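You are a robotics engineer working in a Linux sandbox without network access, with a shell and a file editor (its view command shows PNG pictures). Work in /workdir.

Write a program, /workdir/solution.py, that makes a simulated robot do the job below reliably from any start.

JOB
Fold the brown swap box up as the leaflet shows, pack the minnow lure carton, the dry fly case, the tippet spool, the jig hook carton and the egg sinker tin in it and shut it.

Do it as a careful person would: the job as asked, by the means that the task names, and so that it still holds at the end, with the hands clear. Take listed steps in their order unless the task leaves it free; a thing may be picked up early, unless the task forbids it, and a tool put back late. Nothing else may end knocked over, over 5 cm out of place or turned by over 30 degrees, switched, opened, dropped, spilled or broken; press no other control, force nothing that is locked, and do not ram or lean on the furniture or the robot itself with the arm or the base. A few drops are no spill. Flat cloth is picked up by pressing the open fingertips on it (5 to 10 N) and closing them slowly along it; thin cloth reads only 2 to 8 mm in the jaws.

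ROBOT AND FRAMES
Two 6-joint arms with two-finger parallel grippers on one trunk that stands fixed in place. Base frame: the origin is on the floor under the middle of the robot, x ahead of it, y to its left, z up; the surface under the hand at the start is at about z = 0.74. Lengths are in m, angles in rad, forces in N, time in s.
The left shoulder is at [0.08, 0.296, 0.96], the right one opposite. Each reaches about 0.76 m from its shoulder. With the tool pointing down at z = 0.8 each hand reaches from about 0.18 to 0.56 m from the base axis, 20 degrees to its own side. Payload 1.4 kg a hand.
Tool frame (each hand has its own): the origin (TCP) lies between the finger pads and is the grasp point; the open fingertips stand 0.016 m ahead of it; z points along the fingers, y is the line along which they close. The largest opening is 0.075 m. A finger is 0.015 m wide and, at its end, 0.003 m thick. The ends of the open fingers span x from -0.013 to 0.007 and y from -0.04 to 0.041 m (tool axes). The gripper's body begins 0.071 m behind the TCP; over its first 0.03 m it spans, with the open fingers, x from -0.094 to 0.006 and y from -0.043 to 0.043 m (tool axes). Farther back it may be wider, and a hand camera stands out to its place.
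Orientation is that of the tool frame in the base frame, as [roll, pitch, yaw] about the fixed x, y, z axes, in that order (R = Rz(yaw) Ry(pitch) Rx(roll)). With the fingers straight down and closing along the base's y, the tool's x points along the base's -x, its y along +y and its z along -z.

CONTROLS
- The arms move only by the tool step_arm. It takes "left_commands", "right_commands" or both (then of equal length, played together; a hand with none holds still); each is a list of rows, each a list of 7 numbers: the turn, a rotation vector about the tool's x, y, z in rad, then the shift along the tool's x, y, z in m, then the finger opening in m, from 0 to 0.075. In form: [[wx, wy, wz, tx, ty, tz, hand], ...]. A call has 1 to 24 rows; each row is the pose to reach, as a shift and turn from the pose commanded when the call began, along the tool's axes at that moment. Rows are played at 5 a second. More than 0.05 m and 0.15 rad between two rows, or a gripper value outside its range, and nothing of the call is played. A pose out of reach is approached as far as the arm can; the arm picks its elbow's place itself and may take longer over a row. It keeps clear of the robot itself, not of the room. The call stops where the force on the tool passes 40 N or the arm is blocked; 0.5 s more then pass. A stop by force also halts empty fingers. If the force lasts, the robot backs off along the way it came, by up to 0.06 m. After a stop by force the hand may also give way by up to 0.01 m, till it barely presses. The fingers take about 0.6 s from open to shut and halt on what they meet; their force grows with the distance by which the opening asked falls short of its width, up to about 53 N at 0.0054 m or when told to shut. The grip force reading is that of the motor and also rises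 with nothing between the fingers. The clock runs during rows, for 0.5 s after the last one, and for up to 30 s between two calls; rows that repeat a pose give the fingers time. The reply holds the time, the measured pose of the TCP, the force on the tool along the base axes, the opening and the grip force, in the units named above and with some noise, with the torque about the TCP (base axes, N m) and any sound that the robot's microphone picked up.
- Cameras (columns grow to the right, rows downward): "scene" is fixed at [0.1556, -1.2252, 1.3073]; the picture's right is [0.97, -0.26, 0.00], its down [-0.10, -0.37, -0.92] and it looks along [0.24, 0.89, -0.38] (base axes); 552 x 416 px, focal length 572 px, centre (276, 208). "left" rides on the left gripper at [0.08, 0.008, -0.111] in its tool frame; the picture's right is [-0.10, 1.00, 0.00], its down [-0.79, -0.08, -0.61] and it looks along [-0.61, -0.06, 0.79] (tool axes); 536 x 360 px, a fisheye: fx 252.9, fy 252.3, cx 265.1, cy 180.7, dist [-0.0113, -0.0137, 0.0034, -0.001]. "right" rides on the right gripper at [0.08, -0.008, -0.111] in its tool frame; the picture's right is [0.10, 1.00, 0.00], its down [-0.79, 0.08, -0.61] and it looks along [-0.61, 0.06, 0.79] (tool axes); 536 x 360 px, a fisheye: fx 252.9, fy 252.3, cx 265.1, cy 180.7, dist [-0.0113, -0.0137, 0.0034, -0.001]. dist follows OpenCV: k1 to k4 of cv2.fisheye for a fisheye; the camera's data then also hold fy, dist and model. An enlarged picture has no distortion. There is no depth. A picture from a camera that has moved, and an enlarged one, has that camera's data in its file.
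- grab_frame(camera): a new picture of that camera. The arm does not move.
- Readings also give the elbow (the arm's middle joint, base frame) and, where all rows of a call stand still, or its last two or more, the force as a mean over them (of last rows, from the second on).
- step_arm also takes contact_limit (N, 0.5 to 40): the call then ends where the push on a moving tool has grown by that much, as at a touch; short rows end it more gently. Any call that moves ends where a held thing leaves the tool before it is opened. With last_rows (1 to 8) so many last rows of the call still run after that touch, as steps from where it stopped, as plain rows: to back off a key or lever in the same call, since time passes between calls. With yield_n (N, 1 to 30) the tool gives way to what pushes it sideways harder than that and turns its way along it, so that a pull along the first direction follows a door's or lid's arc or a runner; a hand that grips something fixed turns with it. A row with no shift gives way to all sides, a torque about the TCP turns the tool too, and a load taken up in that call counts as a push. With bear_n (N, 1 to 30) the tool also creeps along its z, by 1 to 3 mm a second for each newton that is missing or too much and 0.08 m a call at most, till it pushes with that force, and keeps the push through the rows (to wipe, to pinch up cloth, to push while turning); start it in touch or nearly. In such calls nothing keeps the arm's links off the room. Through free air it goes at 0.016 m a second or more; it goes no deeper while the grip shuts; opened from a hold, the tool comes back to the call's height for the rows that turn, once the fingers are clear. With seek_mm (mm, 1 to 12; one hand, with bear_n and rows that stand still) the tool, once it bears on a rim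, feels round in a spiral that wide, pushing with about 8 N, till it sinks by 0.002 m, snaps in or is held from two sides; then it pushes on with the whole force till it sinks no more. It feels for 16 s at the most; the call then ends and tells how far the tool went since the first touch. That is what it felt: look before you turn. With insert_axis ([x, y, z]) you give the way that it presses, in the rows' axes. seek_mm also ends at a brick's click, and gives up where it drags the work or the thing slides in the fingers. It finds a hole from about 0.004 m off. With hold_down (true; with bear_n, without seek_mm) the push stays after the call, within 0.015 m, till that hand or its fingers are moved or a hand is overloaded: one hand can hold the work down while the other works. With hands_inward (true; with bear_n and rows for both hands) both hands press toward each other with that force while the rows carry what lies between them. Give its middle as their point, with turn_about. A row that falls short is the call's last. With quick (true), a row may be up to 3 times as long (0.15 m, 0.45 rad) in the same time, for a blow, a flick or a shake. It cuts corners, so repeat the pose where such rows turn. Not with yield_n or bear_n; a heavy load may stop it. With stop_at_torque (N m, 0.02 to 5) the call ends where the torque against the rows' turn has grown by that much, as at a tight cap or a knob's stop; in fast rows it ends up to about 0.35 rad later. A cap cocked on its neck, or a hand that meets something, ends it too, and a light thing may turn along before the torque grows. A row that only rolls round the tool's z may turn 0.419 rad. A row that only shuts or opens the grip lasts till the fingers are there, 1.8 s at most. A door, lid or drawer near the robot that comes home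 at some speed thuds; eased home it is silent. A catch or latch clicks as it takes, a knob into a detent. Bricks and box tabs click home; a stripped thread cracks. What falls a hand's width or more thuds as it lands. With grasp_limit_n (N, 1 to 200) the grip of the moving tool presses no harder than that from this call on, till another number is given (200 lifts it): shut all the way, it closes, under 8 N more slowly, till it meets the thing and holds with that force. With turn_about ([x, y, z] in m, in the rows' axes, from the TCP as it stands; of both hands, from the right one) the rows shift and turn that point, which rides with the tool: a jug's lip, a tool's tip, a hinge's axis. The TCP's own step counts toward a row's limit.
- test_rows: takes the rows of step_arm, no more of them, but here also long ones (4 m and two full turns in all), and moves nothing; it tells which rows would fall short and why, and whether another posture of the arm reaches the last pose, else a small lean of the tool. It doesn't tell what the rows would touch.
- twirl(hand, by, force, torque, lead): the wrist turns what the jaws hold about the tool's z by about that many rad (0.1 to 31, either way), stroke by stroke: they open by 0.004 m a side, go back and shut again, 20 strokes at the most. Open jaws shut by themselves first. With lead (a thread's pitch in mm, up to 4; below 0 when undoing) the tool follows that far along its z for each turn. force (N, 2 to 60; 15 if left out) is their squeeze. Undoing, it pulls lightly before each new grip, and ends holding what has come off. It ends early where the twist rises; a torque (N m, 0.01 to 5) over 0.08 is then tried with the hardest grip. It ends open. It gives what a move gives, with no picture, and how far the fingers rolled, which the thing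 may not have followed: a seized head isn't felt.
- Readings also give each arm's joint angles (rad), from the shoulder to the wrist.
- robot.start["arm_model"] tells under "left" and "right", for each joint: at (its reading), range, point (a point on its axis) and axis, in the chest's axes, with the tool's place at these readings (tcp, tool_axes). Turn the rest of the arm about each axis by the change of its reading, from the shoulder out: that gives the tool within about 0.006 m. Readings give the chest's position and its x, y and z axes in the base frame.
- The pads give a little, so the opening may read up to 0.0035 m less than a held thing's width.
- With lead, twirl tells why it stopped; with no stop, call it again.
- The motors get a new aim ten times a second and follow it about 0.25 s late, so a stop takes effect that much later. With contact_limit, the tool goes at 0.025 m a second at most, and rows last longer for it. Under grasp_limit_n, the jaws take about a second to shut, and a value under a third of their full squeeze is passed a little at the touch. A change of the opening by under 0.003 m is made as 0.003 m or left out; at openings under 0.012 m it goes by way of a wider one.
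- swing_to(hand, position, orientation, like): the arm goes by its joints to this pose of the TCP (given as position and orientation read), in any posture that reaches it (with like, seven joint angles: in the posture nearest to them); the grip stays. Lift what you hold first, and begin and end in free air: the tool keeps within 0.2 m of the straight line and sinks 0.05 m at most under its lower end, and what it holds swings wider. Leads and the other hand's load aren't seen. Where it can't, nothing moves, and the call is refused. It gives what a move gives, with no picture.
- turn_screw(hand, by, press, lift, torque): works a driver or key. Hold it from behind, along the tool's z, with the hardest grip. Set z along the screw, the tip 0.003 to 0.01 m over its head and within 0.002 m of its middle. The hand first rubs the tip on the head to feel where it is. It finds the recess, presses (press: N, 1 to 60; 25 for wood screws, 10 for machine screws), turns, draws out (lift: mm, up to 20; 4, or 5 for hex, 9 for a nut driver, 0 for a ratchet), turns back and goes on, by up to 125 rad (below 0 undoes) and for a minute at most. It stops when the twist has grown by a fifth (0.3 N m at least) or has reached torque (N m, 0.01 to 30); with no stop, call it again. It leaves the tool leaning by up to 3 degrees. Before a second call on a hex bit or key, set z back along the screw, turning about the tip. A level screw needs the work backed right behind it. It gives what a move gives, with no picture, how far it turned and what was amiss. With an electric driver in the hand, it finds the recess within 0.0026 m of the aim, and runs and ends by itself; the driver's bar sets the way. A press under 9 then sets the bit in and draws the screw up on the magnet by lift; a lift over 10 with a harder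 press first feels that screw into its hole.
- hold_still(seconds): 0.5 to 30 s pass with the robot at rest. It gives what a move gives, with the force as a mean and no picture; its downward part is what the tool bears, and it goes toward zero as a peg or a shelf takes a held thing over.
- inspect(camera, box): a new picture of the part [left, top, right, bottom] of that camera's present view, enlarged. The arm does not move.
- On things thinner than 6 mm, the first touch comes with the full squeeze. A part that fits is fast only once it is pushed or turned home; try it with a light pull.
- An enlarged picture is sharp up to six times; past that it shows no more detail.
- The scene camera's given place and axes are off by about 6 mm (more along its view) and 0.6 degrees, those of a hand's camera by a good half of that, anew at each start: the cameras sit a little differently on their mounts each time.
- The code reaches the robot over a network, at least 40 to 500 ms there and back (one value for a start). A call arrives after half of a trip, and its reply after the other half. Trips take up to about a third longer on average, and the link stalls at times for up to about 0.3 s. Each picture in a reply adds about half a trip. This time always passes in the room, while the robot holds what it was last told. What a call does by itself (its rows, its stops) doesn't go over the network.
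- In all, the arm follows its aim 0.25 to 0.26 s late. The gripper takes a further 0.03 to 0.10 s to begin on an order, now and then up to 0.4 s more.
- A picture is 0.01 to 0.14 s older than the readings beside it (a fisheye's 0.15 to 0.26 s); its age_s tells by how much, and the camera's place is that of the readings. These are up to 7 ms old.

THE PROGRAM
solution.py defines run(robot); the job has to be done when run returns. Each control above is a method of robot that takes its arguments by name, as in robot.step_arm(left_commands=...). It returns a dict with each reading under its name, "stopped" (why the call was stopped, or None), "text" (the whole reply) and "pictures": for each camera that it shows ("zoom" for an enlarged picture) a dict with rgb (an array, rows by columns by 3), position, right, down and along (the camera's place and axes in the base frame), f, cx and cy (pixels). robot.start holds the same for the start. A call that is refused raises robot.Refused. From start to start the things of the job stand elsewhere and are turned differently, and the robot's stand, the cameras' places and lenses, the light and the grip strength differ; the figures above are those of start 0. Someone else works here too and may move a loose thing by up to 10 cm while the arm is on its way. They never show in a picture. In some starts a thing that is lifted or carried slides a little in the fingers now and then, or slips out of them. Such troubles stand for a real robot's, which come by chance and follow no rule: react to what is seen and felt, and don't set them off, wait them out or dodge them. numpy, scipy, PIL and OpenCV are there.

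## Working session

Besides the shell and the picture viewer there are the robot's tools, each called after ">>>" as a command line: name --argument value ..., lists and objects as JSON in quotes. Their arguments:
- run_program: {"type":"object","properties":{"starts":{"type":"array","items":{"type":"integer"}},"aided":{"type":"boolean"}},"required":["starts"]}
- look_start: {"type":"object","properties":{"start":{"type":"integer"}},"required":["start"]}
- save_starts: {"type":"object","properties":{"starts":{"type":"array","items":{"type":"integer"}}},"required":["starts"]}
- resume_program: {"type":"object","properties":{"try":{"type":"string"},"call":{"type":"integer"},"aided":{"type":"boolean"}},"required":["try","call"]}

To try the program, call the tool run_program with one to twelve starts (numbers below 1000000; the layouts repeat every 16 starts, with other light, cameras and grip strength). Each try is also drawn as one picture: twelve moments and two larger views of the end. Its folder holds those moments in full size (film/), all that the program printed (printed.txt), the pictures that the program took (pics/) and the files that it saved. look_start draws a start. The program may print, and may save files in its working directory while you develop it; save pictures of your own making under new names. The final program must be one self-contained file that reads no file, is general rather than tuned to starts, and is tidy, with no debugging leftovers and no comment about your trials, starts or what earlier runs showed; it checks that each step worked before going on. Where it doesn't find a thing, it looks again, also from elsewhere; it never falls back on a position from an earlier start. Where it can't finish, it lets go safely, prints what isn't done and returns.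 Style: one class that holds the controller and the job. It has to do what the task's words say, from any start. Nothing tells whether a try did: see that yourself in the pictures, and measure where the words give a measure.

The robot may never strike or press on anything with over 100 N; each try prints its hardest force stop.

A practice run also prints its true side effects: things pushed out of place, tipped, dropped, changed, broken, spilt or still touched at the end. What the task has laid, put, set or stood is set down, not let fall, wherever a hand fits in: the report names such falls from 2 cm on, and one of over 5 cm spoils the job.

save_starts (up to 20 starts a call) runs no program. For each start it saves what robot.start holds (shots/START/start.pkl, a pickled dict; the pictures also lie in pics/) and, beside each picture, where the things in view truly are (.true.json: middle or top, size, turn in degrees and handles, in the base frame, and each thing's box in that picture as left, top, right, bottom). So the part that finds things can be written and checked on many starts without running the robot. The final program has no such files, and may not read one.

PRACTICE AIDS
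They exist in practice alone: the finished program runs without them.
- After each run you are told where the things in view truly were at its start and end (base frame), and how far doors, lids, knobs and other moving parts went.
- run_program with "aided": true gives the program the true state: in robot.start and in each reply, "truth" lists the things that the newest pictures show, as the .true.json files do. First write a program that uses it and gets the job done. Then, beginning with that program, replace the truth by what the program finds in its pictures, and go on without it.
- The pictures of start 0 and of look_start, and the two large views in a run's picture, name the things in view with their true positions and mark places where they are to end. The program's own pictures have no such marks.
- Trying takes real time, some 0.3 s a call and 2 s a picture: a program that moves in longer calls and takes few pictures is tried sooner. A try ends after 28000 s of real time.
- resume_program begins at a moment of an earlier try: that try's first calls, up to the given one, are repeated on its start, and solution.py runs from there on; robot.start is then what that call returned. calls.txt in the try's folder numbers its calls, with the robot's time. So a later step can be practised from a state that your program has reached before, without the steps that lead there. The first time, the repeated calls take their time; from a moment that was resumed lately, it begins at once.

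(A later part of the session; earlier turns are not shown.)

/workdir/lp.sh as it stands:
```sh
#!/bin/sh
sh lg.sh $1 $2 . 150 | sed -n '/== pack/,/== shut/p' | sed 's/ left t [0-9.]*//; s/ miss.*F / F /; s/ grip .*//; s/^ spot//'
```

```bash
cd /workdir && sh lp.sh 062 57 | cut -c1-190 | tail -60; cat src/e_pack.py
```

```text
# 628 astride tip [-17.6 305.8 12.2] F [-1.4 0.3 -3. ] gap 0.0723
# 629 grasp tip [-16.9 306.3 12.1] F [ 3. -1.9 -0.5] gap 0.0439
 look 0631 0.84 246/293 d 2 -0 -0 at 412 -199 -0 flap 58/66
# 638 laid tip [ 6.5 14.3 9.3] F [-4. 3.3 3.6] gap 0.0439
 642 l dry fl 0.99 [-2. -9.] 0 [ 8. 19.]
 645 l tippet 1.02 [ 6. -1.] 0 [-179. 368.]
 649 l tippet 10.98 [ 6. -3.] 0 [-179. 366.]
# 656 astride tip [-179.1 365.4 11.5] F [ 1.9 -0.9 -0.7] gap 0.0749
# 657 grasp tip [-177.2 366. 9.6] F [-1.3 1.4 2. ] gap 0.0521
 look 0660 0.83 236/283 d 4 3 1 at 412 -199 -0 flap 58/66
# 664 laid tip [-51.3 -45.2 20.2] F [-0.8 1. 4.9] gap 0.0521
 668 l tippet 1.04 [ 1. -4.] 0 [-49. -49.]
 671 l jig ho 0.75 [ 6. -3.] -4 [-33. 218.]
 674 l jig ho 10.64 [ 7. -7.] 2 [-33. 214.]
# 678 astride tip [-31.4 213.7 13.4] F [ 2.1 -0.8 -3.1] gap 0.066
# 679 grasp tip [-35.2 212. 11.3] F [-4.6 3.5 1.8] gap 0.0376
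 look 0681 0.82 253/309 d 1 -2 -0 at 410 -200 -1 flap 57/66
# 687 laid tip [-54.2 21.8 6.4] F [0.2 1. 3.7] gap 0.0373
 691 l jig ho 0.95 [ 3. -4.] -0 [-53. 26.]
 694 l egg si 1.10 [ 5. -3.] 0 [-189. 199.]
 697 l egg si 11.09 [ 5. -4.] 0 [-189. 198.]
# 706 astride tip [-188.1 196.6 13.1] F [ 2. -3.5 -3. ] gap 0.0703
# 707 grasp tip [-188. 197.7 11. ] F [0.7 0. 0.4] gap 0.0413
 look 0710 0.84 260/309 d 1 1 -1 at 410 -199 -1 
# 715 laid tip [ 14.3 -49.2 20.4] F [-2.1 2.9 5.6] gap 0.0413
 719 l egg si 0.86 [-1. -8.] 0 [ 19. -59.]
 remark TROUBLE the left hand has no room to work
 look 0725 0.81 lead 78 d 3 2 0 at 409 -200 -1 back 39/38 lid 19/20
 look 0730 0.87 243/272 379/441 d 1 -1 -0 at 410 -200 -1 
 remark arrange -0.006 [ 0.385 -0.174 -10. ]
 remark arrange 0.005 [ 0.385 -0.213 0. ]
 look 0742 0.86 lead 4 d 1 0 -1 at 386 -213 -1 back 39/? lid 19/?
 look 0746 0.88 lead 19 d -0 1 0 at 385 -212 -1 back 39/38 lid 19/?
 748 l minnow 0.53 [15. -1.] 13 [76. 8.]
 748 l dry fl 0.80 [ 3. -4.] 2 [ 9. 22.]
 748 l tippet 1.02 [ 0. -3.] 0 [-50. -48.]
 748 l jig ho 0.74 [ 2. -4.] -4 [-54. 24.]
 748 l egg si -0.74 [ 3. -5.] 0 [ 20. -56.]
 751 l minnow 0.68 [ 6. -17.] 4 [67. -9.]
 751 l egg si -0.69 [2. 2.] 0 [ 19. -49.]
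 754 l egg si -0.68 [ 2. -7.] 0 [ 21. -57.]
 755 s egg si 0.10 [-14. -23.] 0 [ 4. -75.]
 758 l egg si 0.29 [ 1. -11.] 0 [ 19. -64.]
 762 l egg si 0.93 [ 4. -7.] 0 [ 21. -59.]
 remark TROUBLE the left hand has no room to work
 look 0767 0.85 lead 44 d -0 1 0 at 384 -211 -0 back 39/38 lid 20/20
 remark fit left -0.0
 look 0772 0.85 210/225 361/445 d -0 -2 -1 at 384 -213 -1 
 remark arrange -0.006 [ 0.385 -0.174 -10. ]
 remark arrange 0.006 [ 0.385 -0.213 0. ]
 look 0784 0.88 lead 208 d -0 2 -0 at 385 -211 -0 back 39/? lid 20/?
 786 l minnow -0.84 [ 7. -8.] -7 [68. 2.]
 786 l dry fl -0.90 [ 5. -8.] -2 [11. 19.]
 786 l tippet 1.06 [ 0. -6.] 0 [-49. -50.]
 786 l jig ho 0.84 [ 4. -5.] 0 [-52. 25.]
 786 l egg si 0.97 [ 4. -8.] 0 [ 21. -59.]
 790 l minnow 0.69 [ 5. -17.] 4 [67. -9.]
 790 l dry fl 0.96 [ 3. -5.] 3 [ 9. 21.]
 remark TROUBLE the left hand has no room to work
GAVE UP

    # ------------------------------------------------------------------ finding the goods

    def beside_box(self, view):
        """Which pixels of a picture neither the fingers nor the box's walls and lid take up."""
        hidden, (eye, axes, _) = view.hidden.copy(), self.camera(view)
        for panel, R, t in list(zip(PANELS.values(), *self.placed_panels()))[1:]:
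            outline = np.linspace(panel.outline, np.roll(panel.outline, -1, 0), 8, axis=1).reshape(-1, 2) @ R.T[:2] + t
            outline[:, 2] = np.maximum(outline[:, 2], TABLE + 0.015)
            cv2.fillPoly(hidden, [project(view.pic, (outline - eye) @ axes).astype(np.int32)], 1)
        return hidden == 0

    def foot(self, places):
        """The middle of a thing's underside at some places (x, y, yaw), in the box or on the board."""
        points = places * (1, 1, 0) + TABLE * UP
        return points + np.where((np.abs(self.local(points)[..., :2]) < (0.105, 0.085)).all(-1, keepdims=True), CARD, BOARD) * UP

    def resemblance(self, view, image, thing, places, band):
        """How well a thing would explain a picture at each of some places, by its outline, its colour and its label;
        and how much of its top would be in sight."""
        def seen(points):
            return sample(image, project(view.pic, (points - eye) @ axes))

        def mean(values, *samples):
            shown = np.min(samples, 0)[..., 3]
            return (values * shown).sum(1) / (0.3 + 0.7 * shown).sum(1)

        eye, axes, _ = self.camera(view)
        turns = Rotation.from_euler("z", places[:, 2:], degrees=True).as_matrix().transpose(0, 2, 1)
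        middle = self.foot(places)[:, None]
        rim, normals = thing.rim @ turns, thing.normals @ turns
        far = (((eye - middle - rim) * normals).sum(2) < 0)[..., None]
        top = far | thing.pale_side
        edge, across = middle + rim + top * thing.height * UP, band * (normals + (far - 0.5) * UP)
        inner, outer, beyond = seen(edge - across), seen(edge + across), seen(edge + 0.008 * normals)
        weights = np.where(far, (1, 0.8, 0, 0), np.where(top, (1, 0, 0, 0), (1, 0.5, 0, 0)))
        outline = mean((inner * weights).max(2) - (outer * weights).max(2), inner, outer)
        colour = np.minimum(mean(inner[..., 0], inner) / 0.3, 1) - 2 * mean(beyond[..., 0] * (far == top)[..., 0], beyond)
        on, *beside = np.split(seen(middle + thing.label @ turns), 3, axis=1)
        border = np.minimum(*beside)
        label = mean(np.clip(2 * (border[..., 2] - np.abs(on[..., 2])) / (np.abs(border[..., 2]) + 0.15), -1, 1), on, border)
        white = np.minimum(mean(on[..., 1], on) / 0.2, 1)
        if not thing.labelled:
            label = white = np.clip(3 * mean(on[..., 0], on) - 1.7, 0, 1)
        score = 0.5 * outline + 0.2 * colour + (0.15 * label + 0.15 * white) * np.clip(2 * colour, 0, 1)
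        return score * (0.6 + 0.4 * white), border[..., 3].mean(1)

    def spot(self, view, thing, hint):
        """How well a picture shows a thing, how much of it, and at which place (x, y, yaw); one where it is expected
        counts for more."""
        def best(place, shift, turn, band):
            shifts, turns = np.linspace(-shift, shift, 13), [0] if thing.round else np.linspace(-turn, turn, 13)
            places = place + np.stack(np.meshgrid(shifts, shifts, turns), -1).reshape(-1, 3)
            scores, shares = self.resemblance(view, image, thing, places, band)
            return scores.max(), shares[scores.argmax()], places[scores.argmax()]

        def refined(place, bonus=0.0):
            score, share, place = best(best(place, 0.012, 15, 0.0025)[2], 0.004, 6, 0.0018)
            return score + bonus, share, place

        x0, y0, _ = self.home
        xs, ys = np.arange(x0 - 0.21, x0 + 0.27, 0.004), np.arange(y0 - 0.2, y0 + 0.56, 0.004)
        image = np.dstack([likeness(view.rgb, thing), self.beside_box(view)])
        top, seen = self.top_view(view, xs, ys, TABLE + 0.018)
        colour = likeness(top, thing)[..., 0] * seen
        blobs = cv2.GaussianBlur(colour, (0, 0), 4) - 1.5 * cv2.GaussianBlur(colour, (0, 0), 12)
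        peaks = sorted(map(tuple, np.argwhere(blobs == ndimage.maximum_filter(blobs, 9))), key=lambda cell: -blobs[cell])
        rough = [best(vec(xs[i], ys[j], 0), 0.015 + thing.length / 3, 90, 0.004)[2] for i, j in peaks[:3] if blobs[i, j] > 0.008]
        return max([refined(hint, 0.1), *map(refined, rough)], key=lambda one: one[0])

    def locate(self, *names):
        """Find goods afresh with the left hand's camera: from where it is, from above where they were or seem to be,
        then from other places. What was laid in the box and shows nowhere else is still there. Tells whether all were found."""
        def search(view):
            self.loosen(0.002, 1)
            agree, count = self.fit_box(view, 0.6)
            for name in list(hints):
                score, share, place, thing = *self.spot(view, GOODS[name], hints[name]), GOODS[name]
                for shape in upset(thing) if score < 0.55 else ():
                    other = self.spot(view, shape, hints[name])
                    if other[0] > max(0.85, score):
                        score, share, place, thing = *other, shape
                self.spotted(view, name, score * np.sign(share + score - 1.42 if score > 0.55 else 1), place, thing)
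                close = view.camera == "left" and np.linalg.norm(place[:2] - self.tool("left")[0][:2]) < 0.17
                if close and score > max(0.55, 1.42 - share) and (agree > 0.6 * count or name not in self.laid or self.fits(thing, place)):
                    self.goods[name], self.shapes[name] = place, thing
                    del hints[name]
                elif score > 0.4:
                    hints[name] = place

        def as_laid(names):
            return {name: vec(*self.world(self.laid[name])[:2], math.degrees(self.x[5])) for name in names if name in self.laid}

        hints = {name: self.goods.pop(name, vec(self.home[0], self.home[1] + 0.31, 0)) for name in names}
        hints.update(as_laid(names))
        search(self.shoot("left"))
        for turn, offset in ((-60, None), (0, None), (-60, (-0.1, 0.32)), (60, None), (0, (0.08, 0.3)), (-90, (0, 0.08)),
                             (90, (0, 0.42)), (-100, None), (0, (0.15, 0.15)), (0, (-0.12, 0.15)), (100, None)):
            if hints and self.oversee("left", vec(*(self.home[:2] + offset if offset else next(iter(hints.values()))[:2]), TABLE), 0.11, turn):
                search(self.shoot("left"))
                if hints and turn == 0:
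                    search(self.zoom(self.home + (0, 0.25, 0), 0.3))
        self.goods.update(as_laid(hints))
        return all(name in self.goods for name in names)

    # ------------------------------------------------------------------ packing

    def fits(self, thing, place):
        """Tells whether a thing at a place lies in the box, clear of where the lid, the wings and the flap come down."""
        x, y, _ = self.local(thing.rim @ rz(place[2]).T + self.foot(place)).T
        return np.abs(x).max() < 0.09 and -0.076 < y.min() and y.max() < 0.065 and thing.height < HEADROOM

    def packed(self, name):
        return name in self.goods and self.fits(self.shapes[name], self.goods[name])

    def clearance(self, name, points):
        """How far some points keep from the box's walls and from the other goods."""
        x, y, z = np.moveaxis(self.local(points), -1, 0)
        gaps = [np.maximum(np.abs(np.maximum(np.abs(x) - 0.104, np.abs(y) - 0.078)) - 0.005, z - 0.047)]
        gaps += [np.maximum(outside(self.shapes[other], place, points), z - BOARD - self.shapes[other].height)
                 for other, place in self.goods.items() if other != name]
        return np.min(gaps, axis=(0, -1))

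    def free_slot(self, name):
        """A thing's place in the box, or the nearest at which it and the fingers have room."""
        thing, shifts = self.shapes[name], np.arange(-0.12, 0.121, 0.003)
        spots = (thing.slot + np.stack(np.meshgrid(shifts, shifts), -1).reshape(-1, 2)) @ np.eye(2, 3)
        spots = spots[(np.abs(spots[:, 0]) + thing.width / 2 < 0.086) & (np.abs(spots[:, 1] + 0.006) + thing.length / 2 < 0.066)]
        shape = np.r_[thing.rim, thing.rim[::4] / 2, jaws(thing.width + 0.008) @ lean(-90, 25, -90).T]
        room = np.minimum(self.clearance(name, self.world(spots[:, None] + shape + CARD * UP)), 0.003)
        return spots[np.argmax(20 * room - np.linalg.norm(spots[:, :2] - thing.slot, axis=1))]

    def slot_paths(self, *spots):
        """Ways to come down on places in the box with a thing between the fingers."""
        for tilt, sway in ((20, 0), (28, 0), (34, 0), (34, 10), (34, 18)):
            R = self.facing(ry(-sway) @ lean(-90, tilt, -90))
            yield [pose(self.world((*spot[:2], z)), R, 0) for spot in spots for z in (CARRY, 0.032, 0.002)]

    def pick_paths(self, name):
        """Ways to take a thing across its width and carry it over the box, those with room for the fingers first."""
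        thing, (x, y, yaw), options = self.shapes[name], self.goods[name], []
        over = self.first_fit("left", self.slot_paths(thing.slot))[0]
        tilt, ahead = math.degrees(math.asin(-over.R[2, 0])), math.degrees(self.x[5]) - 90
        sways = [0] if thing.round else vec(0, 0.5, -0.5, 1, -1) * min(22, math.degrees((thing.height - 0.011) / thing.width))
        for heading in range(-180, 180, 10) if thing.round else (yaw - 90, yaw + 90):
            for slant, sway in itertools.product((tilt, tilt + 10, tilt - 10, 5, -5, -15, -20), sways):
                R = rz(heading + 90) @ ry(-sway) @ lean(-90, slant, -90)
                room, gap = max((min(self.clearance(name, (x, y, TABLE + BOARD) + jaws(gap) @ R.T), 0.003) + gap / 20, gap)
                                for gap in (min(OPEN, thing.width + 0.028), thing.width + 0.014))
                cost = abs(slant - tilt) + 3 * abs(sway) + 5 * (1 - cos(heading - ahead)) - 8000 * room
                options.append((cost, len(options), R, gap))
        for _, _, R, gap in sorted(options):
            down = [pose(vec(x, y, TABLE + z), R, gap) for z in (0.08, max(0.036, thing.height + 0.012), 0.004)]
            yield [*down, pose(vec(x, y, TABLE + CARRY), R, 0), pose((down[0].p + over.p) / 2, R @ rot(unrot(R.T @ over.R) / 2)), over]

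    def push_aside(self, name, R):
        """Slide a crowded thing toward free room under the fingertips; tip one that stands too tall with a rising push."""
        def room(shift):
            rim = thing.rim @ rz(place[2]).T + self.foot(place) + shift
            return min(self.clearance(name, rim), 0.025) - 0.05 * np.linalg.norm(top + shift - self.home - (0, 0.31, 0))

        thing, place = self.shapes[name], self.goods[name]
        gap, depth, force = (thing.width - 0.016, 0, 5) if thing.height < HEADROOM else (thing.width + 0.02, 0.028, 0)
        top = self.foot(place) + thing.height * UP
        shift = max((side * (0.03 + 0.75 * depth) * unit(R[:, 1] * (1, 1, 0)) for side in (1, -1)), key=room)
        self.reach("left", pose(top + 0.008 * UP, R, gap), step=0.012, within=0.002)
        self.move("left", *[pose(top + way - share * depth * UP, force=-force * UP) for way, share in ((0, 1), (0, 1), (shift, 0.2), (shift, 0.2))],
                  pose(), step=0.004)
        self.probe("left", "aside")
        self.move("left", pose(vec(*(top + shift)[:2], TABLE + 0.08)), pose(gap=OPEN), step=0.01)
        place[:2] += shift[:2]

    def take(self, name, above, touch, wary):
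        """Look once more from just above a thing, come down around it and shut gently. Tells whether the fingers hold it."""
        thing, place = self.shapes[name], self.goods[name]
        self.reach("left", above, step=0.012, within=0.003)
        score, _, seen = self.spot(self.shoot("left"), thing, place)
        self.spotted(None, name, score + 10, seen, thing)
        shift = (seen - place) * (1, 1, 0)
        sure = score > 0.5 and np.linalg.norm(shift) < 0.012
        if wary and not sure:
            return False
        self.reach("left", pose(above.p + sure * shift), within=0.0015)
        self.move("left", pose(touch.p + sure * shift), step=0.006)
        self.reach("left", pose(vec(*self.aimed("left")[0][:2], self.tool("left")[0][2] + 0.002)), within=0.0015)
        self.probe("left", "astride")
        if min(self.finger("left", side)[2] for side in (1, -1)) > TABLE + 0.019:
            return False
        shut = pose(self.aimed("left")[0] - (touch.gap - thing.width) / 2 * abs(touch.R[2, 1]) * UP, gap=0)
        return self.move("left", *[shut] * 10, grasp_limit_n=GENTLE) and self.arms["left"].gap > 0.015

    def transfer(self, name, wary):
        """Take a thing, carry it low, and set it down in the box; it counts as laid if it stayed between the fingers.
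        While wary, do so only if the thing is plain to see and the fingers have ample room."""
        def look_again(hand):
            if not self.locate(name):
                raise Failed("the %s is not in sight" % name)

        arm = self.arms["left"]
        if name not in self.goods:
            look_again("left")
        hover, above, touch, lifted, _, over = self.approach("left", lambda: self.pick_paths(name), look_again)
        if np.linalg.norm(self.tool("left")[0] - hover.p) > 0.02:
            self.swing("left", hover)
        thing, foot = self.shapes[name], self.foot(self.goods[name])
        crowded = foot[2] > TABLE + CARD + 0.001 and self.clearance(name, foot + jaws(thing.width + 0.02) @ touch.R.T) < 0.002
        self.laid.pop(name, None)
        if thing.height > HEADROOM or wary and crowded:
            self.push_aside(name, touch.R)
            return
        held = self.take(name, above, touch, wary)
        self.probe("left", "grasp")
        if held and self.move("left", lifted, over, step=0.015) and arm.gap > 0.015:
            self.look()
            slot = self.free_slot(name)
            over, above, down = self.first_fit("left", self.slot_paths(slot))
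            if self.reach("left", over, above, step=0.012, within=0.0015) and self.move("left", down, down, step=0.005) and arm.gap > 0.015:
                self.laid[name] = slot
            self.probe("left", "laid")
        self.goods[name][:2] = self.tool("left")[0][:2]
        self.set_down()

    def set_down(self):
        """Lower what the left hand holds, unless it is down, let it go and rise."""
        arm, (x, y, z) = self.arms["left"], self.aimed("left")[0]
        if arm.grip == 0 and arm.gap > 0.015 and z > TABLE + 0.01:
            self.move("left", pose(vec(x, y, TABLE + 0.008)), step=0.006)
        self.move("left", *[pose(gap=min(OPEN, arm.gap + 0.01))] * 3)
        self.move("left", pose(vec(x, y, TABLE + 0.08)), step=0.01, grasp_limit_n=200)

    def pack(self):
        def slots():
            return self.slot_paths(*(thing.slot for thing in GOODS.values()))

        self.stand_tray(dict(left=lambda: (a + b for a in slots() for b in self.flap_paths()), right=self.lid_paths), dict(left=slots))
        self.locate(*GOODS)
        tries = dict.fromkeys(GOODS, 0)
        while max(tries.values()) < 7:
            waiting = [name for name in GOODS if not self.packed(name) or name not in self.laid and tries[name] < 4]
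            if waiting:
                name = min(waiting, key=tries.get)
                tries[name] += 1
                self.transfer(name, tries[name] < 3)
                self.locate(name)
            elif self.locate(*GOODS) and all(map(self.packed, GOODS)):
                return
        raise Failed("the %s does not go in" % name)
```

```bash
cd /workdir && cat src/b_core.py
```

```text
class Failed(Exception):
    """A step of the job could not be done."""


class BoxPacker:
    """Estimates the arms' errors and the state of the box from pictures, and does the job."""

    def __init__(self, robot):
        self.robot = robot
        self.arms = {}
        chest = vec(*robot.start["chest position"])
        for hand in HANDS:
            model = robot.start["arm_model"][hand]
            limits = np.array(model["range"])[JOINTS]
            self.arms[hand] = SimpleNamespace(
                at=np.array(model["at"])[JOINTS], low=limits[:, 0] + 0.04, high=limits[:, 1] - 0.04,
                points=np.array(model["point"])[JOINTS] + chest, axes=unit(np.array(model["axis"])[JOINTS]),
                tcp=np.array(model["tcp"]) + chest, tool=squared(np.array(model["tool_axes"]).T),
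                drag=vec(0.004, 0.013, 0.009, 0.009, 0.010, 0.007), way=np.zeros(6), grip=OPEN, wrench=np.zeros(6), in_step=True)
        for arm in self.arms.values():
            arm.low[2] = ELBOW
            rest_pose(arm)
        self.take_readings(robot.start)
        for hand, arm in self.arms.items():
            arm.sent = arm.read
            arm.q_sent = arm.q.copy()
            arm.q_aim = arm.q.copy()
        self.x = np.zeros(STATES)
        spread = np.zeros(STATES)
        spread[BOX] = 0.02, 0.02, 0.002, 1e-4, 1e-4, 0.05
        spread[FOLDS] = 1e-4
        spread[SCENE] = 0.012, 0.012, 0.012, 0.008, 0.008, 0.008
        for part in ARM.values():
            spread[part.joints] = np.radians([1, 1.8, 1.8, 1.8, 1.5, 1.5, .15, .2, .4, .4, .3, .3, .2, .1, .1, .1, .1, .1])
            spread[part.foot] = 0.002
            spread[part.mount] = 0.005, 0.005, 0.005, 0.0035, 0.0035, 0.0035
        self.P = np.diag(spread ** 2)
        self.x[2] = TABLE
        self.home = None
        self.scene = robot.start["pictures"]["scene"]
        self.clicked = False
        self.last_ranges = {}
        self.goods = {}
        self.shapes = dict(GOODS)
        self.laid = {}
        self.calibrated = set()

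    # ------------------------------------------------------------------ readings and frames

    def take_readings(self, reply):
        for hand, arm in self.arms.items():
            arm.read = (vec(*reply[hand + "_position"]), Rotation.from_euler("xyz", reply[hand + "_orientation"]).as_matrix())
            arm.q = np.array(reply[hand + "_joint angles"])[JOINTS]
            arm.gap = reply[hand + "_finger_gap"]
            arm.force = vec(*reply[hand + "_ft_force"])

    def true_joints(self, hand, q, slack):
        return q + error_terms(self.arms[hand], q, slack) @ self.x[ARM[hand].joints]

    def slack(self, hand):
        arm = self.arms[hand]
        return np.tanh((arm.q_sent - arm.q) / 0.003)

    def tool(self, hand, q=None):
        """Where the middle between the fingertips truly is, and the tool's axes."""
        arm = self.arms[hand]
        p, R, _, _ = forward(arm, self.true_joints(hand, arm.q if q is None else q, self.slack(hand)))
        return p + self.x[ARM[hand].foot] + TIP * R[:, 2], R

    def finger(self, hand, finger):
        """Where the inner edge of one fingertip truly is."""
        p, R = self.tool(hand)
        return p + finger * self.arms[hand].gap / 2 * R[:, 1]

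    def balls(self, hand):
        arm = self.arms[hand]
        return arm_balls(arm, self.true_joints(hand, arm.q, np.zeros(6)), arm.gap)

    def box_frame(self):
        return self.x[0:3].copy(), rot(self.x[3:6])

    def world(self, point, R=None):
        """A point, or a pose, of the box frame in the base frame."""
        origin, turn = self.box_frame()
        p = origin + np.asarray(point, float) @ turn.T
        return p if R is None else (p, turn @ R)

    def local(self, point):
        origin, turn = self.box_frame()
        return (np.asarray(point, float) - origin) @ turn

    def angle(self, name):
        return math.degrees(self.x[FOLDS][NAMES.index(name)])

    def expect(self, name, degrees, spread):
        """Replace what is known about a crease."""
        i = FOLDS.start + NAMES.index(name)
        self.x[i] = math.radians(degrees)
        self.P[i, :] = self.P[:, i] = 0
        self.P[i, i] = math.radians(spread) ** 2

    def relax(self, degrees, *names):
        """Allow for creases having given."""
        k = [FOLDS.start + NAMES.index(name) for name in names]
        self.P[k, k] += math.radians(degrees) ** 2

    def loosen(self, shift, degrees):
        """Allow for the box having slid."""
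        self.P[[0, 1, 5], [0, 1, 5]] += vec(shift, shift, math.radians(degrees)) ** 2

    # ------------------------------------------------------------------ motion

    def solve(self, hand, tip, R):
        """The joint readings at which the fingertips truly are at a pose, and the room left to their limits."""
        arm = self.arms[hand]
        q, room = inverse(arm, tip - TIP * R[:, 2] - self.x[ARM[hand].foot], R)
        q = 2 * q - self.true_joints(hand, q, np.zeros(6))
        return np.clip(q, arm.low, arm.high), min(room + 0.04, (q - arm.low).min(), (arm.high - q).min())

    def aimed(self, hand):
        """Where the middle between the fingertips was last sent, and the tool's axes."""
        arm = self.arms[hand]
        p, R, _, _ = forward(arm, self.true_joints(hand, arm.q_aim, np.zeros(6)))
        return p + self.x[ARM[hand].foot] + TIP * R[:, 2], R

    def line(self, hand, poses, step=None):
        """Rows (joint angles, opening, wrench and its joint torques) along straight lines through poses, or one for each."""
        arm = self.arms[hand]
        grip, wrench = arm.grip, arm.wrench
        p0, R0 = self.aimed(hand)
        rows = []
        for target in poses:
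            R, gap = R0 if target.R is None else target.R, grip if target.gap is None else target.gap
            lever = R @ (target.at + vec(0, target.finger * gap / 2, 0))
            p = p0 if target.p is None else target.p - lever
            push = np.r_[target.force, np.cross(lever, target.force)]
            turn = unrot(R0.T @ R)
            n = 1 if step is None else max(1, math.ceil(max(
                np.linalg.norm(p - p0) / step, np.linalg.norm(turn) / min(0.09, 12 * step),
                np.linalg.norm((push - wrench)[:3]) / 4) - 0.01))
            for t in np.arange(1, n + 1) / n:
                tip, load = p0 + (p - p0) * t, wrench + (push - wrench) * t
                q, reach = self.solve(hand, tip, R0 @ rot(turn * t))
                if reach < (-0.02 if step is None else -0.3):
                    raise Failed("the %s hand does not reach %s" % (hand, np.round(p, 3)))
                tcp, _, points, joints = forward(arm, q)
                give = np.c_[np.cross(joints, tip - points), joints] @ load / STIFFNESS
                give *= LEAD / max(LEAD, np.linalg.norm(forward(arm, q + give)[0] - tcp))
                rows.append(SimpleNamespace(q=q, grip=grip + (gap - grip) * t, wrench=load, give=give,
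                                            reach=min(reach, (q + give - arm.low).min(), (arm.high - q - give).min())))
            p0, R0, grip, wrench = p, R, gap, push
        return rows

    def play(self, plans, **options):
        """Run rows, leading each joint by its friction and by the torque asked of it. Tells whether they all ran."""
        leads = {}
        for hand, rows in plans.items():
            arm, leads[hand] = self.arms[hand], []
            last = arm.q_aim if arm.wrench.any() else arm.q
            for row in rows:
                moving = np.abs(row.q - last) > 0.0015
                arm.way = np.where(moving, np.sign(row.q - last), arm.way)
                last = np.where(moving, row.q, last)
                lead = row.q + arm.way * (arm.drag - self.x[ARM[hand].joints][12:]) + row.give
                leads[hand].append((np.clip(lead, arm.low - 0.015, arm.high + 0.015), row.grip))
            arm.q_aim, arm.wrench = rows[-1].q, rows[-1].wrench
        return self.send(leads, **options)

    def send(self, plans, **options):
        """Send rows of commanded joint angles as they are."""
        poses = {hand: [(*self.arms[hand].sent, self.arms[hand].q_sent, self.arms[hand].grip)] for hand in plans}
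        for i in range(max(map(len, plans.values()))):
            steps, parts = {}, 1
            for hand, rows in plans.items():
                (p0, R0, q0, _), (q, grip) = poses[hand][-1], rows[min(i, len(rows) - 1)]
                p, R = forward(self.arms[hand], q)[:2]
                parts = max(parts, math.ceil(max(np.linalg.norm(p - p0) / 0.045, np.linalg.norm(unrot(R0.T @ R)) / 0.13)))
                steps[hand] = q0, q, grip
            for hand, (q0, q1, grip) in steps.items():
                poses[hand] += [(*forward(self.arms[hand], q)[:2], q, grip) for q in np.linspace(q0, q1, parts + 1)[1:]]
        poses = {hand: rows[1:] for hand, rows in poses.items()}
        count = max(map(len, poses.values()))
        for first in range(0, count, 24):
            commands = {}
            for hand, rows in poses.items():
                p0, R0 = self.arms[hand].sent
                commands[hand + "_commands"] = [
                    [*map(float, unrot(R0.T @ R)), *map(float, (p - p0) @ R0), float(np.clip(grip, 0, OPEN))]
                    for p, R, _, grip in rows[first:first + 24]]
            reply = self.robot.step_arm(**commands, **options)
            for hand, rows in poses.items():
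                arm = self.arms[hand]
                p, R, arm.q_sent, arm.grip = rows[first:first + 24][-1]
                arm.sent = (p, R)
            if not self.heed(reply) or "out of reach" in reply["text"]:
                self.recover(plans, HANDS if reply["stopped"] else plans)
                return False
        return True

    def heed(self, reply):
        """Take in a reply. Tells whether its call ran without a stop."""
        self.take_readings(reply)
        self.clicked |= "heard: click" in reply["text"]
        self.note(reply)
        return not reply["stopped"]

    def dwell(self, seconds):
        if not self.heed(self.robot.hold_still(seconds=seconds)):
            self.recover((), HANDS)

    def recover(self, moving, halted):
        """Go on from where halted arms stand; one that was only holding takes up its load again."""
        loads = {hand: self.arms[hand].wrench[:3] for hand in halted if hand not in moving and self.arms[hand].wrench.any()}
        for hand in halted:
            self.synchronise(hand)
        for hand, force in loads.items():
            self.move(hand, pose(force=0.93 * force))

    def synchronise(self, hand):
        """Make the robot's command known again by sending a hand to where it is, if the robot allows it there."""
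        arm = self.arms[hand]
        p, R = arm.read
        try:
            arm.in_step = self.heed(self.robot.swing_to(
                hand=hand, position=p.tolist(), orientation=Rotation.from_matrix(R).as_euler("xyz").tolist(), like=np.insert(arm.q, 2, 0).tolist()))
        except self.robot.Refused:
            arm.in_step = False
        self.remark("sync", hand, arm.in_step)
        arm.sent, arm.q_sent, arm.q_aim, arm.wrench = arm.read, arm.q.copy(), arm.q.copy(), np.zeros(6)

    def note(self, reply):
        pass

    def move(self, hand, *poses, step=0.025, **options):
        return self.play({hand: self.line(hand, poses, step)}, **options)

    def together(self, paths, **options):
        """Take both hands through poses in step, a row for each."""
        return self.play({hand: self.line(hand, poses) for hand, poses in paths.items()}, **options)

    def miss(self, hand):
        """How far the fingertips are from where they were sent."""
        return self.tool(hand)[0] - self.aimed(hand)[0]

    def settle(self, hand, within=0.001):
        """In free air, trim the command joint by joint till the hand is where it was sent."""
        arm = self.arms[hand]
        for attempt in range(5):
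            lead = arm.q_sent - arm.q
            if attempt == 0:
                trailing = lead * arm.way > 0.3 * arm.drag
                arm.drag = np.where(trailing, 0.8 * arm.drag + 0.2 * np.minimum(np.abs(lead), 2 * arm.drag), arm.drag)
            if np.linalg.norm(self.miss(hand)) < within:
                break
            short = arm.q_aim - self.x[ARM[hand].joints][12:] * self.slack(hand) - arm.q
            onward = short * lead > 0
            trim = np.where(onward, arm.q_sent + short, arm.q + short + np.sign(short) * 0.85 * arm.drag)
            off = np.abs(short) > 0.0012
            arm.way = np.where(off, np.sign(short), arm.way)
            trim = np.clip(trim, arm.q - 0.01 - 2 * arm.drag, arm.q + 0.01 + 2 * arm.drag)
            self.send({hand: [(np.where(off, trim, arm.q_sent), arm.grip)]})

    def reach(self, hand, *poses, step=0.025, within=0.001):
        ran = self.move(hand, *poses, step=step)
        self.settle(hand, within)
        return ran

    def follow(self, hand, poses, limit=18, guided=np.zeros(3), lost=np.inf):
        """Push through poses one by one, adding the force that the fingertips' lag shows to be missing,
        except in a direction in which the work guides them. Tells whether they kept within a distance."""
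        arm, extra = self.arms[hand], np.zeros(3)
        for target in poses:
            force = target.force + extra
            force *= min(1, limit / (np.linalg.norm(force) + 1e-9))
            self.move(hand, pose(target.p, target.R, target.gap, force, target.finger, target.at), step=0.005)
            _, _, points, joints = forward(arm, arm.q)
            J = np.cross(joints, self.tool(hand)[0] - points).T
            free = np.eye(3) - np.outer(guided, guided)
            give = free @ (J / STIFFNESS) @ J.T @ free + 5e-4 * np.eye(3)
            extra = free @ (force - target.force) - 0.7 * np.linalg.solve(give, free @ self.miss(hand))
            self.trace(hand, force)
            if np.linalg.norm(self.miss(hand)) > lost:
                return False
        return True

    def trace(self, hand, force):
        pass

    def spotted(self, *what):
        pass

    def probe(self, hand, tag):
        pass

    def remark(self, *words):
        pass

    def surroundings(self, hand, working=False):
        """A function that tells the room between an arm at some joint angles and all that it may not touch;
        at work, it may touch the box, and the table with its fingers."""
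        arm, (others, sizes) = self.arms[hand], map(np.concatenate, zip(self.balls(OTHER[hand]), shoulder_balls(self.arms[OTHER[hand]])))
        card = None if working else cKDTree(self.card_points())
        error = self.true_joints(hand, arm.q, np.zeros(6)) - arm.q

        def room(q, gap, give=0):
            balls, radii = arm_balls(arm, q + error, gap)
            asked = arm_balls(arm, q + give, gap)[0] if np.any(give) else balls
            height = balls[:, 2] - np.interp(balls[:, 1] - self.home[1], (0.18, 0.22), (TABLE, TABLE + 0.03))
            distances = [np.linalg.norm(b - np.clip(b, *PLATFORM), axis=1) for b in (balls, asked)]
< truncated lines 312-568 >
...5 \
            if len(uv) else np.zeros((0, len(d), 3))
        slope = 2 * ndimage.gaussian_filter1d(colour, 2 * max(0.65, reach / 8), axis=1, order=1)
        fall, steep = -slope[..., 0], np.linalg.norm(slope, axis=2) / 1.6
        inside = np.roll(colour, 4, 1)
        brown = np.clip(((inside[..., 0] - inside[..., 1:].max(2)) / (inside.sum(2) + 30) + 0.02) / 0.03, 0.1, 1)
        later = np.minimum(np.arange(len(d)) + np.round(2 * np.maximum(width, 0)).astype(int)[:, None], len(d) - 1)
        second = np.where(np.isinf(behind)[:, None], 0.4 * np.take_along_axis(steep, later, 1), -np.take_along_axis(fall, later, 1))
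        score = brown * np.where(on_table[:, None], fall, np.where(width[:, None] > 1.2, fall + second, steep))
        J = np.c_[np.cross(gain, points - eye), -gain] @ twist
        J[:, BOX] = np.c_[gain, np.cross(points - self.x[:3], gain)]
        pivots = np.einsum("pij,pj->pi", turns, [p.pivot for p in PANELS.values()]) + shifts
        hinges = np.einsum("pij,pj->pi", turns, [p.axis for p in PANELS.values()])
        J[:, FOLDS] = ANCESTRY[panel] * np.einsum("npi,ni->np", np.cross(hinges, points[:, None] - pivots), gain)
        spread = np.where(on_table, 0.8, np.hypot(1.2, 0.0012 * np.linalg.norm(gain, axis=1)) * np.where(cut, 1, 1.5))
        use = ~(cut & (np.abs(behind - 1) < 0.04) & (normal[:, 2] > 0.9) & (points[:, 2] < self.x[2] + 0.007))
        return SimpleNamespace(d=d, score=np.where(np.abs(d) <= reach + 0.75, score, 0)[use], J=J[use], spread=spread[use],
                               uv=uv[use], n=n[use], points=points[use], outline=np.isinf(behind)[use])

    def box_edges(self, view, reach, panels):
        edges = view.edges = self.edge_profiles(view, reach, panels)
        k = np.where(np.abs(edges.d) <= reach + 0.25, edges.score, -1e9).argmax(1)
        a, b, c = (edges.score[np.arange(len(k)), k + i] for i in (-1, 0, 1))
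        offset = edges.d[k] + 0.25 * np.clip((a - c) / np.minimum(a - 2 * b + c, -1e-9), -1, 1)
        view.good = good = (b >= a) & (b >= c) & (b > 5 / max(1, reach / 6))
        return edges.J[good], offset[good], edges.spread[good]

    def top_view(self, view, xs, ys, z):
        """A picture laid onto a level plane, and which of it is seen."""
        eye, axes, _ = self.camera(view)
        grid = np.stack([*np.meshgrid(xs, ys, indexing="ij"), np.full((len(xs), len(ys)), z)], -1)
        uv = project(view.pic, (grid - eye) @ axes)
        return sample(view.rgb, uv), self.unhidden(view, uv)

    def find_blank(self, views):
        """Rough place of the flat blank: where its shape best covers card colour and leaves other colours around."""
        cell = 0.005
        xs, ys = np.arange(-0.1, 1.1, cell), np.arange(-1.0, 0.8, cell)
        evidence = np.zeros((len(xs), len(ys)), np.float32)
        for view in views:
            top, seen = self.top_view(view, xs, ys, TABLE + CARD)
            red, green, blue = np.moveaxis(top, 2, 0)
            warm = np.clip((red - blue) / (top.sum(2) + 30), -0.1, 0.1) + 2 * np.clip((red - green) / (top.sum(2) + 30), -0.1, 0)
            warm += 0.05 * np.log(red + 20)
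            evidence += seen * np.clip((warm - np.median(warm[seen])) / 0.08, -1.5, 1)
        best = (-np.inf,)
        for yaw in range(-30, 31, 3):
            shape = np.zeros((141, 141), np.uint8)
            for panel in PANELS.values():
                cv2.fillPoly(shape, [np.round((panel.outline @ rz(yaw)[:2, :2].T)[:, ::-1] / cell + 70).astype(np.int32)], 1)
            rim = cv2.dilate(shape, np.ones((9, 9), np.uint8)) - shape
            inside = shape - 0.7 * cv2.erode(shape, np.ones((11, 11), np.uint8))
            score = cv2.matchTemplate(evidence, (inside / inside.sum() - rim / rim.sum()).astype(np.float32), cv2.TM_CCORR)
            i, j = np.unravel_index(score.argmax(), score.shape)
            best = max(best, (score[i, j], xs[i + 70], ys[j + 70], yaw))
        self.x[[0, 1, 5]] = best[1], best[2], math.radians(best[3])
        return best[0]

    def likely_places(self, views, span, panels=None):
        """Places of the box, up to a span from the estimate, at which its outline best parts card colour from others."""
        shifts, turns = np.arange(-span, span + 0.001, 0.004), np.arange(-250 * min(span, 0.12), 250 * min(span, 0.12) + 1, 2)
        grid = np.stack([*np.meshgrid(shifts, shifts, indexing="ij"), np.zeros((len(shifts),) * 2)], -1).reshape(-1, 1, 3)
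        score, origin = np.zeros((len(turns), len(grid))), self.x[:3]
        for view in views:
            edges, (eye, axes, _) = self.edge_profiles(view, 1, panels), self.camera(view)
            points, n = edges.points[edges.outline][::2], edges.n[edges.outline][::2]
            if len(points) > 5:
                width = 0.003 * view.pic["f"] / np.linalg.norm(points - eye, axis=1)[:, None]
                smooth = cv2.GaussianBlur(view.rgb, (0, 0), 0.5 * width.mean())
                warmth = smooth @ np.float32([1.5, -1, -0.5]) / (smooth.sum(2) + 30)
                for k, turn in enumerate(turns):
                    uv = project(view.pic, ((points - origin) @ rz(turn).T + origin - eye + grid) @ axes)
                    contrast = sample(warmth, uv - width * n) - sample(warmth, uv + width * n)
                    score[k] += (np.clip(contrast / 0.12, -1, 1) * self.unhidden(view, uv)).sum(1)
        score = (score - 100 * np.linalg.norm(grid[:, 0], axis=1) - 0.2 * np.abs(turns)[:, None]).reshape(len(turns), len(shifts), -1)
        peaks = np.argwhere(score == ndimage.maximum_filter(score, 5))
        peaks = sorted(peaks, key=lambda peak: -score[tuple(peak)])[:3]
        return [self.x[[0, 1, 5]] + (shifts[i], shifts[j], math.radians(turns[k])) for k, i, j in peaks]

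    def likely_angles(self, views, ranges):
        """Angles of some creases, within their ranges, at which the box's edges agree best with the pictures."""
        k, step = [FOLDS.start + NAMES.index(name) for name in ranges], 0.04 * len(ranges)
        grid = np.stack(np.meshgrid(*[np.arange(math.radians(low), math.radians(high) + step / 2, step)
                                      for low, _, high in ranges.values()], indexing="ij"), -1)
        score = np.zeros(grid.shape[:-1])
        for cell in np.ndindex(score.shape):
            self.x[k] = grid[cell]
            for view in views:
                edges = self.edge_profiles(view, 5 * len(k))
                play = np.minimum(1.5 + np.abs(edges.J[:, k]).max(1) * step / 2, 5 * len(k))
                peaks = edges.score * (edges.score == ndimage.maximum_filter1d(edges.score, 9))
                strength = np.where(np.abs(edges.d) <= play[:, None], peaks, 0).max(1, initial=0)
                score[cell] += (np.clip(strength * len(k) / 10 - 0.2, 0, 1) - 0.35 - 0.02 * play).sum()
        peaks = sorted(map(tuple, np.argwhere(score == ndimage.maximum_filter(score, 3))), key=lambda cell: -score[cell])
        return [np.degrees(grid[cell]) for cell in peaks[:2 * len(k) + 1]]

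    def fit_box(self, view, least=0.5, place=None, panels=None):
        """Fit the box in a picture; keep the result only if enough of its edges agree. Tells how many did, of how many."""
        x, P = self.x.copy(), self.P.copy()
        J = self.edge_profiles(view, 1, panels).J[:, :STATES]
        if len(J) < 30:
            return vec(0, 0)
        doubt = np.sqrt(np.einsum("ni,ij,nj->n", J, P, J)).mean() if place is None else 2
        residuals = self.fit(view, lambda view, reach: self.box_edges(view, reach, panels),
                             [r for r in (24, 14, 8) if r < 4 * doubt + 5] + [4, 2.5, 2.5], place)
        count = vec((np.abs(residuals) < view.edges.spread[view.good]).sum(), len(view.good))
        if count[0] < least * count[1]:
            self.x, self.P = x, P
        return count

    def match(self, views, span, ranges):
        """Find the box within a span of its estimate, and some creases within their ranges. Tells the share of its edges
        that agree, and by how many edges these angles beat quite different ones."""
        def attempt(place, angles, panels=None):
            self.x, self.P, count = x.copy(), P.copy(), vec(0, 0)
            self.x[[0, 1, 5]] = place
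            for name, angle in zip(ranges, angles):
                self.expect(name, angle, 2)
            for view in views:
                view.wobble = np.zeros(6)
                self.loosen(0.002, 1)
                count += self.fit_box(view, 0.5 if panels is None else 0.3, panels=panels)
            angles = vec(*map(self.angle, ranges))
            return SimpleNamespace(x=self.x, P=self.P, angles=angles, share=count[0] / max(count[1], 60),
                                   score=count[0] - 0.5 * count[1] - min(4, np.abs(angles - usual).sum() / 4))

        x, P, usual, tries = self.x.copy(), self.P.copy(), [angle for _, angle, _ in ranges.values()], []
        sure = ~ANCESTRY[:, [NAMES.index(name) for name in ranges]].any(1)
        for place in self.likely_places(views, span, sure):
            options = [usual]
            if ranges:
                place = attempt(place, usual, sure).x[[0, 1, 5]]
                options += self.likely_angles(views, ranges)
            tries += [attempt(place, angles) for angles in options]
            best = max(tries, key=lambda one: one.score)
            if best.share > 0.8:
                break
        self.x, self.P = (best.x, best.P) if best.share > AGREEING else (x, P)
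        return best.share, best.score - max((one.score for one in tries if np.abs(one.angles - best.angles).sum() > 10), default=-np.inf)

    def doubts(self):
        """The ranges of the creases that a mishap may have changed: the back wall's and the lid's once the tray is locked,
        till then those that were last looked for, unless they have been folded beyond them since."""
        ranges = dict(back=(0, 0, 91), lid=(0, 0, 95)) if self.clicked else self.last_ranges
        return {name: (low, self.angle(name), high) for name, (low, _, high) in ranges.items() if low - 6 < self.angle(name) < high + 3}

    def look(self, *hands, **ranges):
        """Bring the estimate up to date from the scene camera and some hands' cameras; for one or two creases that have
        changed, give the least, the usual and the greatest angle. Where that isn't clear, search wider, then from elsewhere."""
        self.loosen(0.004, 2)
        self.last_ranges = ranges or self.last_ranges
        for name, (_, usual, _) in ranges.items():
            self.expect(name, usual, 2)
        for attempt in range(3):
            views = [self.zoom(self.world((0, -0.05, 0.04)), 0.26 + 0.05 * attempt)] + [self.shoot(hand) for hand in hands]
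            share, lead = self.match(views, 0.016, ranges)
            if share <= AGREEING:
                self.loosen(0.02, 8)
                share, lead = self.match(views, 0.11, ranges)
            if share > AGREEING and (lead > 6 or attempt or not hands):
                return
            spot = self.crease(min(ranges)).point if share > AGREEING else self.world((0, 0.06 * attempt - 0.03, 0))
            ranges = ranges if share > AGREEING else self.doubts()
            for hand in hands:
                self.oversee(hand, spot, 0.12)
        raise Failed("the box is not to be made out")

    def oversee(self, hand, point, least, turn=0, tilt=0, sway=0):
        """Go to the nearest pose in free air, from some distance on, in which a hand's camera has a point between
        the open fingers. Tells whether there is one."""
        room, (x, y, _) = self.surroundings(hand), point - self.arms[hand].points[0]
        for distance in least + np.arange(0, 0.13, 0.02):
            steep = max(tilt, np.clip((math.hypot(x, y) + 0.5 * distance - 0.48) / 0.0045, 0, 50))
            R = rz(math.degrees(math.atan2(y, x))) @ ry(-steep) @ rx(sway) @ rz(turn) @ DOWN
            q, reach = self.solve(hand, point - distance * R[:, 2], R)
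            if reach > 0.03 and room(q, OPEN) > 0.03:
                try:
                    self.swing(hand, pose(point - distance * R[:, 2], R, OPEN))
                    return True
                except Failed:
                    pass
        return False

    def survey(self, hand):
        """After a mishap, find the box and its doubtful creases again from above."""
        self.relax(3, *(name for name in NAMES[1:] if self.angle(name) > 3))
        self.oversee(hand, self.world((0, -0.03, 0.03)), 0.15)
        self.look(hand, **self.doubts())

    def calibrate(self, hand):
        """Learn an arm's errors from pictures of the blank in several postures."""
        def agrees(place=None):
            agree, count = self.fit_box(view, 0.7, place)
            return agree >= max(30, 0.7 * count)

        if hand in self.calibrated:
            return
        self.withdraw(OTHER[hand])
        mount, agreed, side = ARM[hand].mount, 0, np.sign(PARK[hand][1])
        for x, y, distance, turn, tilt, sway in (
                (-.02, 0, .13, 0, 0, 0), (-.02, -.02, .08, 60, 20, 25), (0, .03, .08, 95, 10, -25), (.06, .03, .13, 0, 40, 0),
                (0, .01, .06, -50, 20, -30), (-.03, .05, .1, -90, 0, 20), (-.03, .03, .04, 0, 10, 0), (.02, .07, .07, -60, 0, 0),
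                (.02, .07, .07, 60, 0, 0), (.04, .05, .1, 20, 0, -20), (.04, .05, .1, -20, 0, 20)):
            if agreed < 7 and self.oversee(hand, self.world((x, side * y, 0)), distance, turn, tilt, sway):
                view = self.shoot(hand)
                self.fit(view, self.finger_edges, [14, 8, 4, 2, 2] if self.P[mount, mount][4, 4] > 0.001 ** 2 else [2, 2])
                if agrees():
                    agreed += 1
                else:
                    self.look()
                    agreed += any(map(agrees, [None] + self.likely_places([view], 0.04)))
        if agreed < 3:
            raise Failed("the %s hand's camera does not make out the blank" % hand)
        self.calibrated.add(hand)

    def find(self):
        """Find the flat blank, first in the pictures at hand, then from above."""
        views = [self.view(camera, self.robot.start["pictures"][camera]) for camera in ("scene", "right")]
        x, P = self.x.copy(), self.P.copy()
        for spot in ((0.42, -0.2), (0.42, -0.35), (0.42, -0.05)):
            for rough in (views, views[:1], views[1:]):
                self.x, self.P = x.copy(), P.copy()
                self.find_blank(rough)
                self.home = self.x[:3].copy()
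                counts = sum(self.fit_box(view, 0.7) for view in views[::-1])
                if counts[0] > 0.8 * max(counts[1], 150):
                    self.home = self.x[:3].copy()
                    return
            self.move("right", pose(vec(*spot, 0.95), lean(0, 20), OPEN))
            views = [self.view("scene", self.robot.grab_frame(camera="scene")["pictures"]["scene"]), self.shoot("right")]
        raise Failed("the blank is not in sight")
```

```bash
cd /workdir && python3 rc.py 062 54 508 521; grep -n "would meet" runs/05[78]_*/printed.txt runs/062_*/printed.txt | cut -c1-220
```

```text
508 tip [ 299.  -450.5  236.9] cmd- [ 2. -0.  4.] z [ 0.01 -0.   -1.  ] yz -0.2 dq [ -3.  -5. -12.   4.  -7.   2.] F [ 2.2 -1.3  1.3] ff [0. 0. 0.] gap 0.0
509 tip [ 187.9 -112.5  224.9] cmd- [ 1.  1. -2.] z [ 0.35  0.07 -0.94] yz -18.4 dq [  1.  -6.  15. -20.   8.  -6.] F [-1.   3.7  3.4] ff [0. 0. 0.] gap 0.04
510 tip [ 187.5 -111.7  225.1] cmd- [ 1.  0. -2.] z [ 0.35  0.08 -0.93] yz -18.5 dq [ -1.  -6.  15. -18.   6.  -6.] F [-0.2  3.   1.5] ff [0. 0. 0.] gap 0.04
512 tip [ 187.5 -111.7  225.1] cmd- [ 1.  0. -2.] z [ 0.35  0.08 -0.93] yz -18.5 dq [ -1.  -6.  15. -18.   6.  -6.] F [0.1 3.2 1.3] ff [0. 0. 0.] gap 0.04
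514 tip [ 222.2 -103.2  147.1] cmd- [-1. -1. -5.] z [ 0.33  0.05 -0.94] yz -16.9 dq [ -2.  11.   6.  -9. -10.  -0.] F [-1.1 -0.5  2.3] ff [0. 0. 0.] gap 0.04
515 tip [ 219.4 -103.3  148.4] cmd- [-1.  3.  3.] z [ 0.32  0.04 -0.94] yz -16.4 dq [  2. -13.  -4.  -1.  -5.   4.] F [ 2.3  2.7 -1.5] ff [0. 0. 0.] gap 0.04
516 tip [ 219.9 -103.1  149.5] cmd- [1. 3. 1.] z [ 0.33  0.05 -0.94] yz -16.9 dq [  5.  -7.   8. -19.   8.  -2.] F [0.6 1.2 0.2] ff [0. 0. 0.] gap 0.0021
517 tip [ 239.7 -100.   152.9] cmd- [13. -7.  3.] z [ 0.15  0.02 -0.99] yz -7.6 dq [-226.  -26.    6.  -20. -145.  455.] F [-1.8 -2.3 -0.9] ff [0. 0. 0.] gap 0.0021
518 tip [240.  -99.4 153.4] cmd- [12. -8.  2.] z [ 0.16  0.02 -0.99] yz -7.8 dq [-228.  -24.    6.  -18. -147.  457.] F [0.2 0.3 1. ] ff [0. 0. 0.] gap 0.0021
519 tip [ 241.4 -100.4  153.5] cmd- [-0.  0.  0.] z [ 0.16  0.02 -0.99] yz -7.8 dq [2. 0. 0. 0. 0. 0.] F [ 0.1 -0.2  0.6] ff [0. 0. 0.] gap 0.0021
520 tip [ 241.8 -111.2  220.5] cmd- [0. 0. 6.] z [ 0.09  0.08 -0.99] yz 0.2 dq [  7.  -8. -17.  14.  12.   9.] F [ 0.3 -0.6 -2.3] ff [0. 0. 0.] gap 0.0202
521 tip [ 240.2 -112.8  234.4] cmd- [1. 1. 5.] z [ 0.09  0.08 -0.99] yz 0.2 dq [  8.  -7. -15.  11.  13.  10.] F [ 0.5  0.9 -3.1] ff [0. 0. 0.] gap 0.0202
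```

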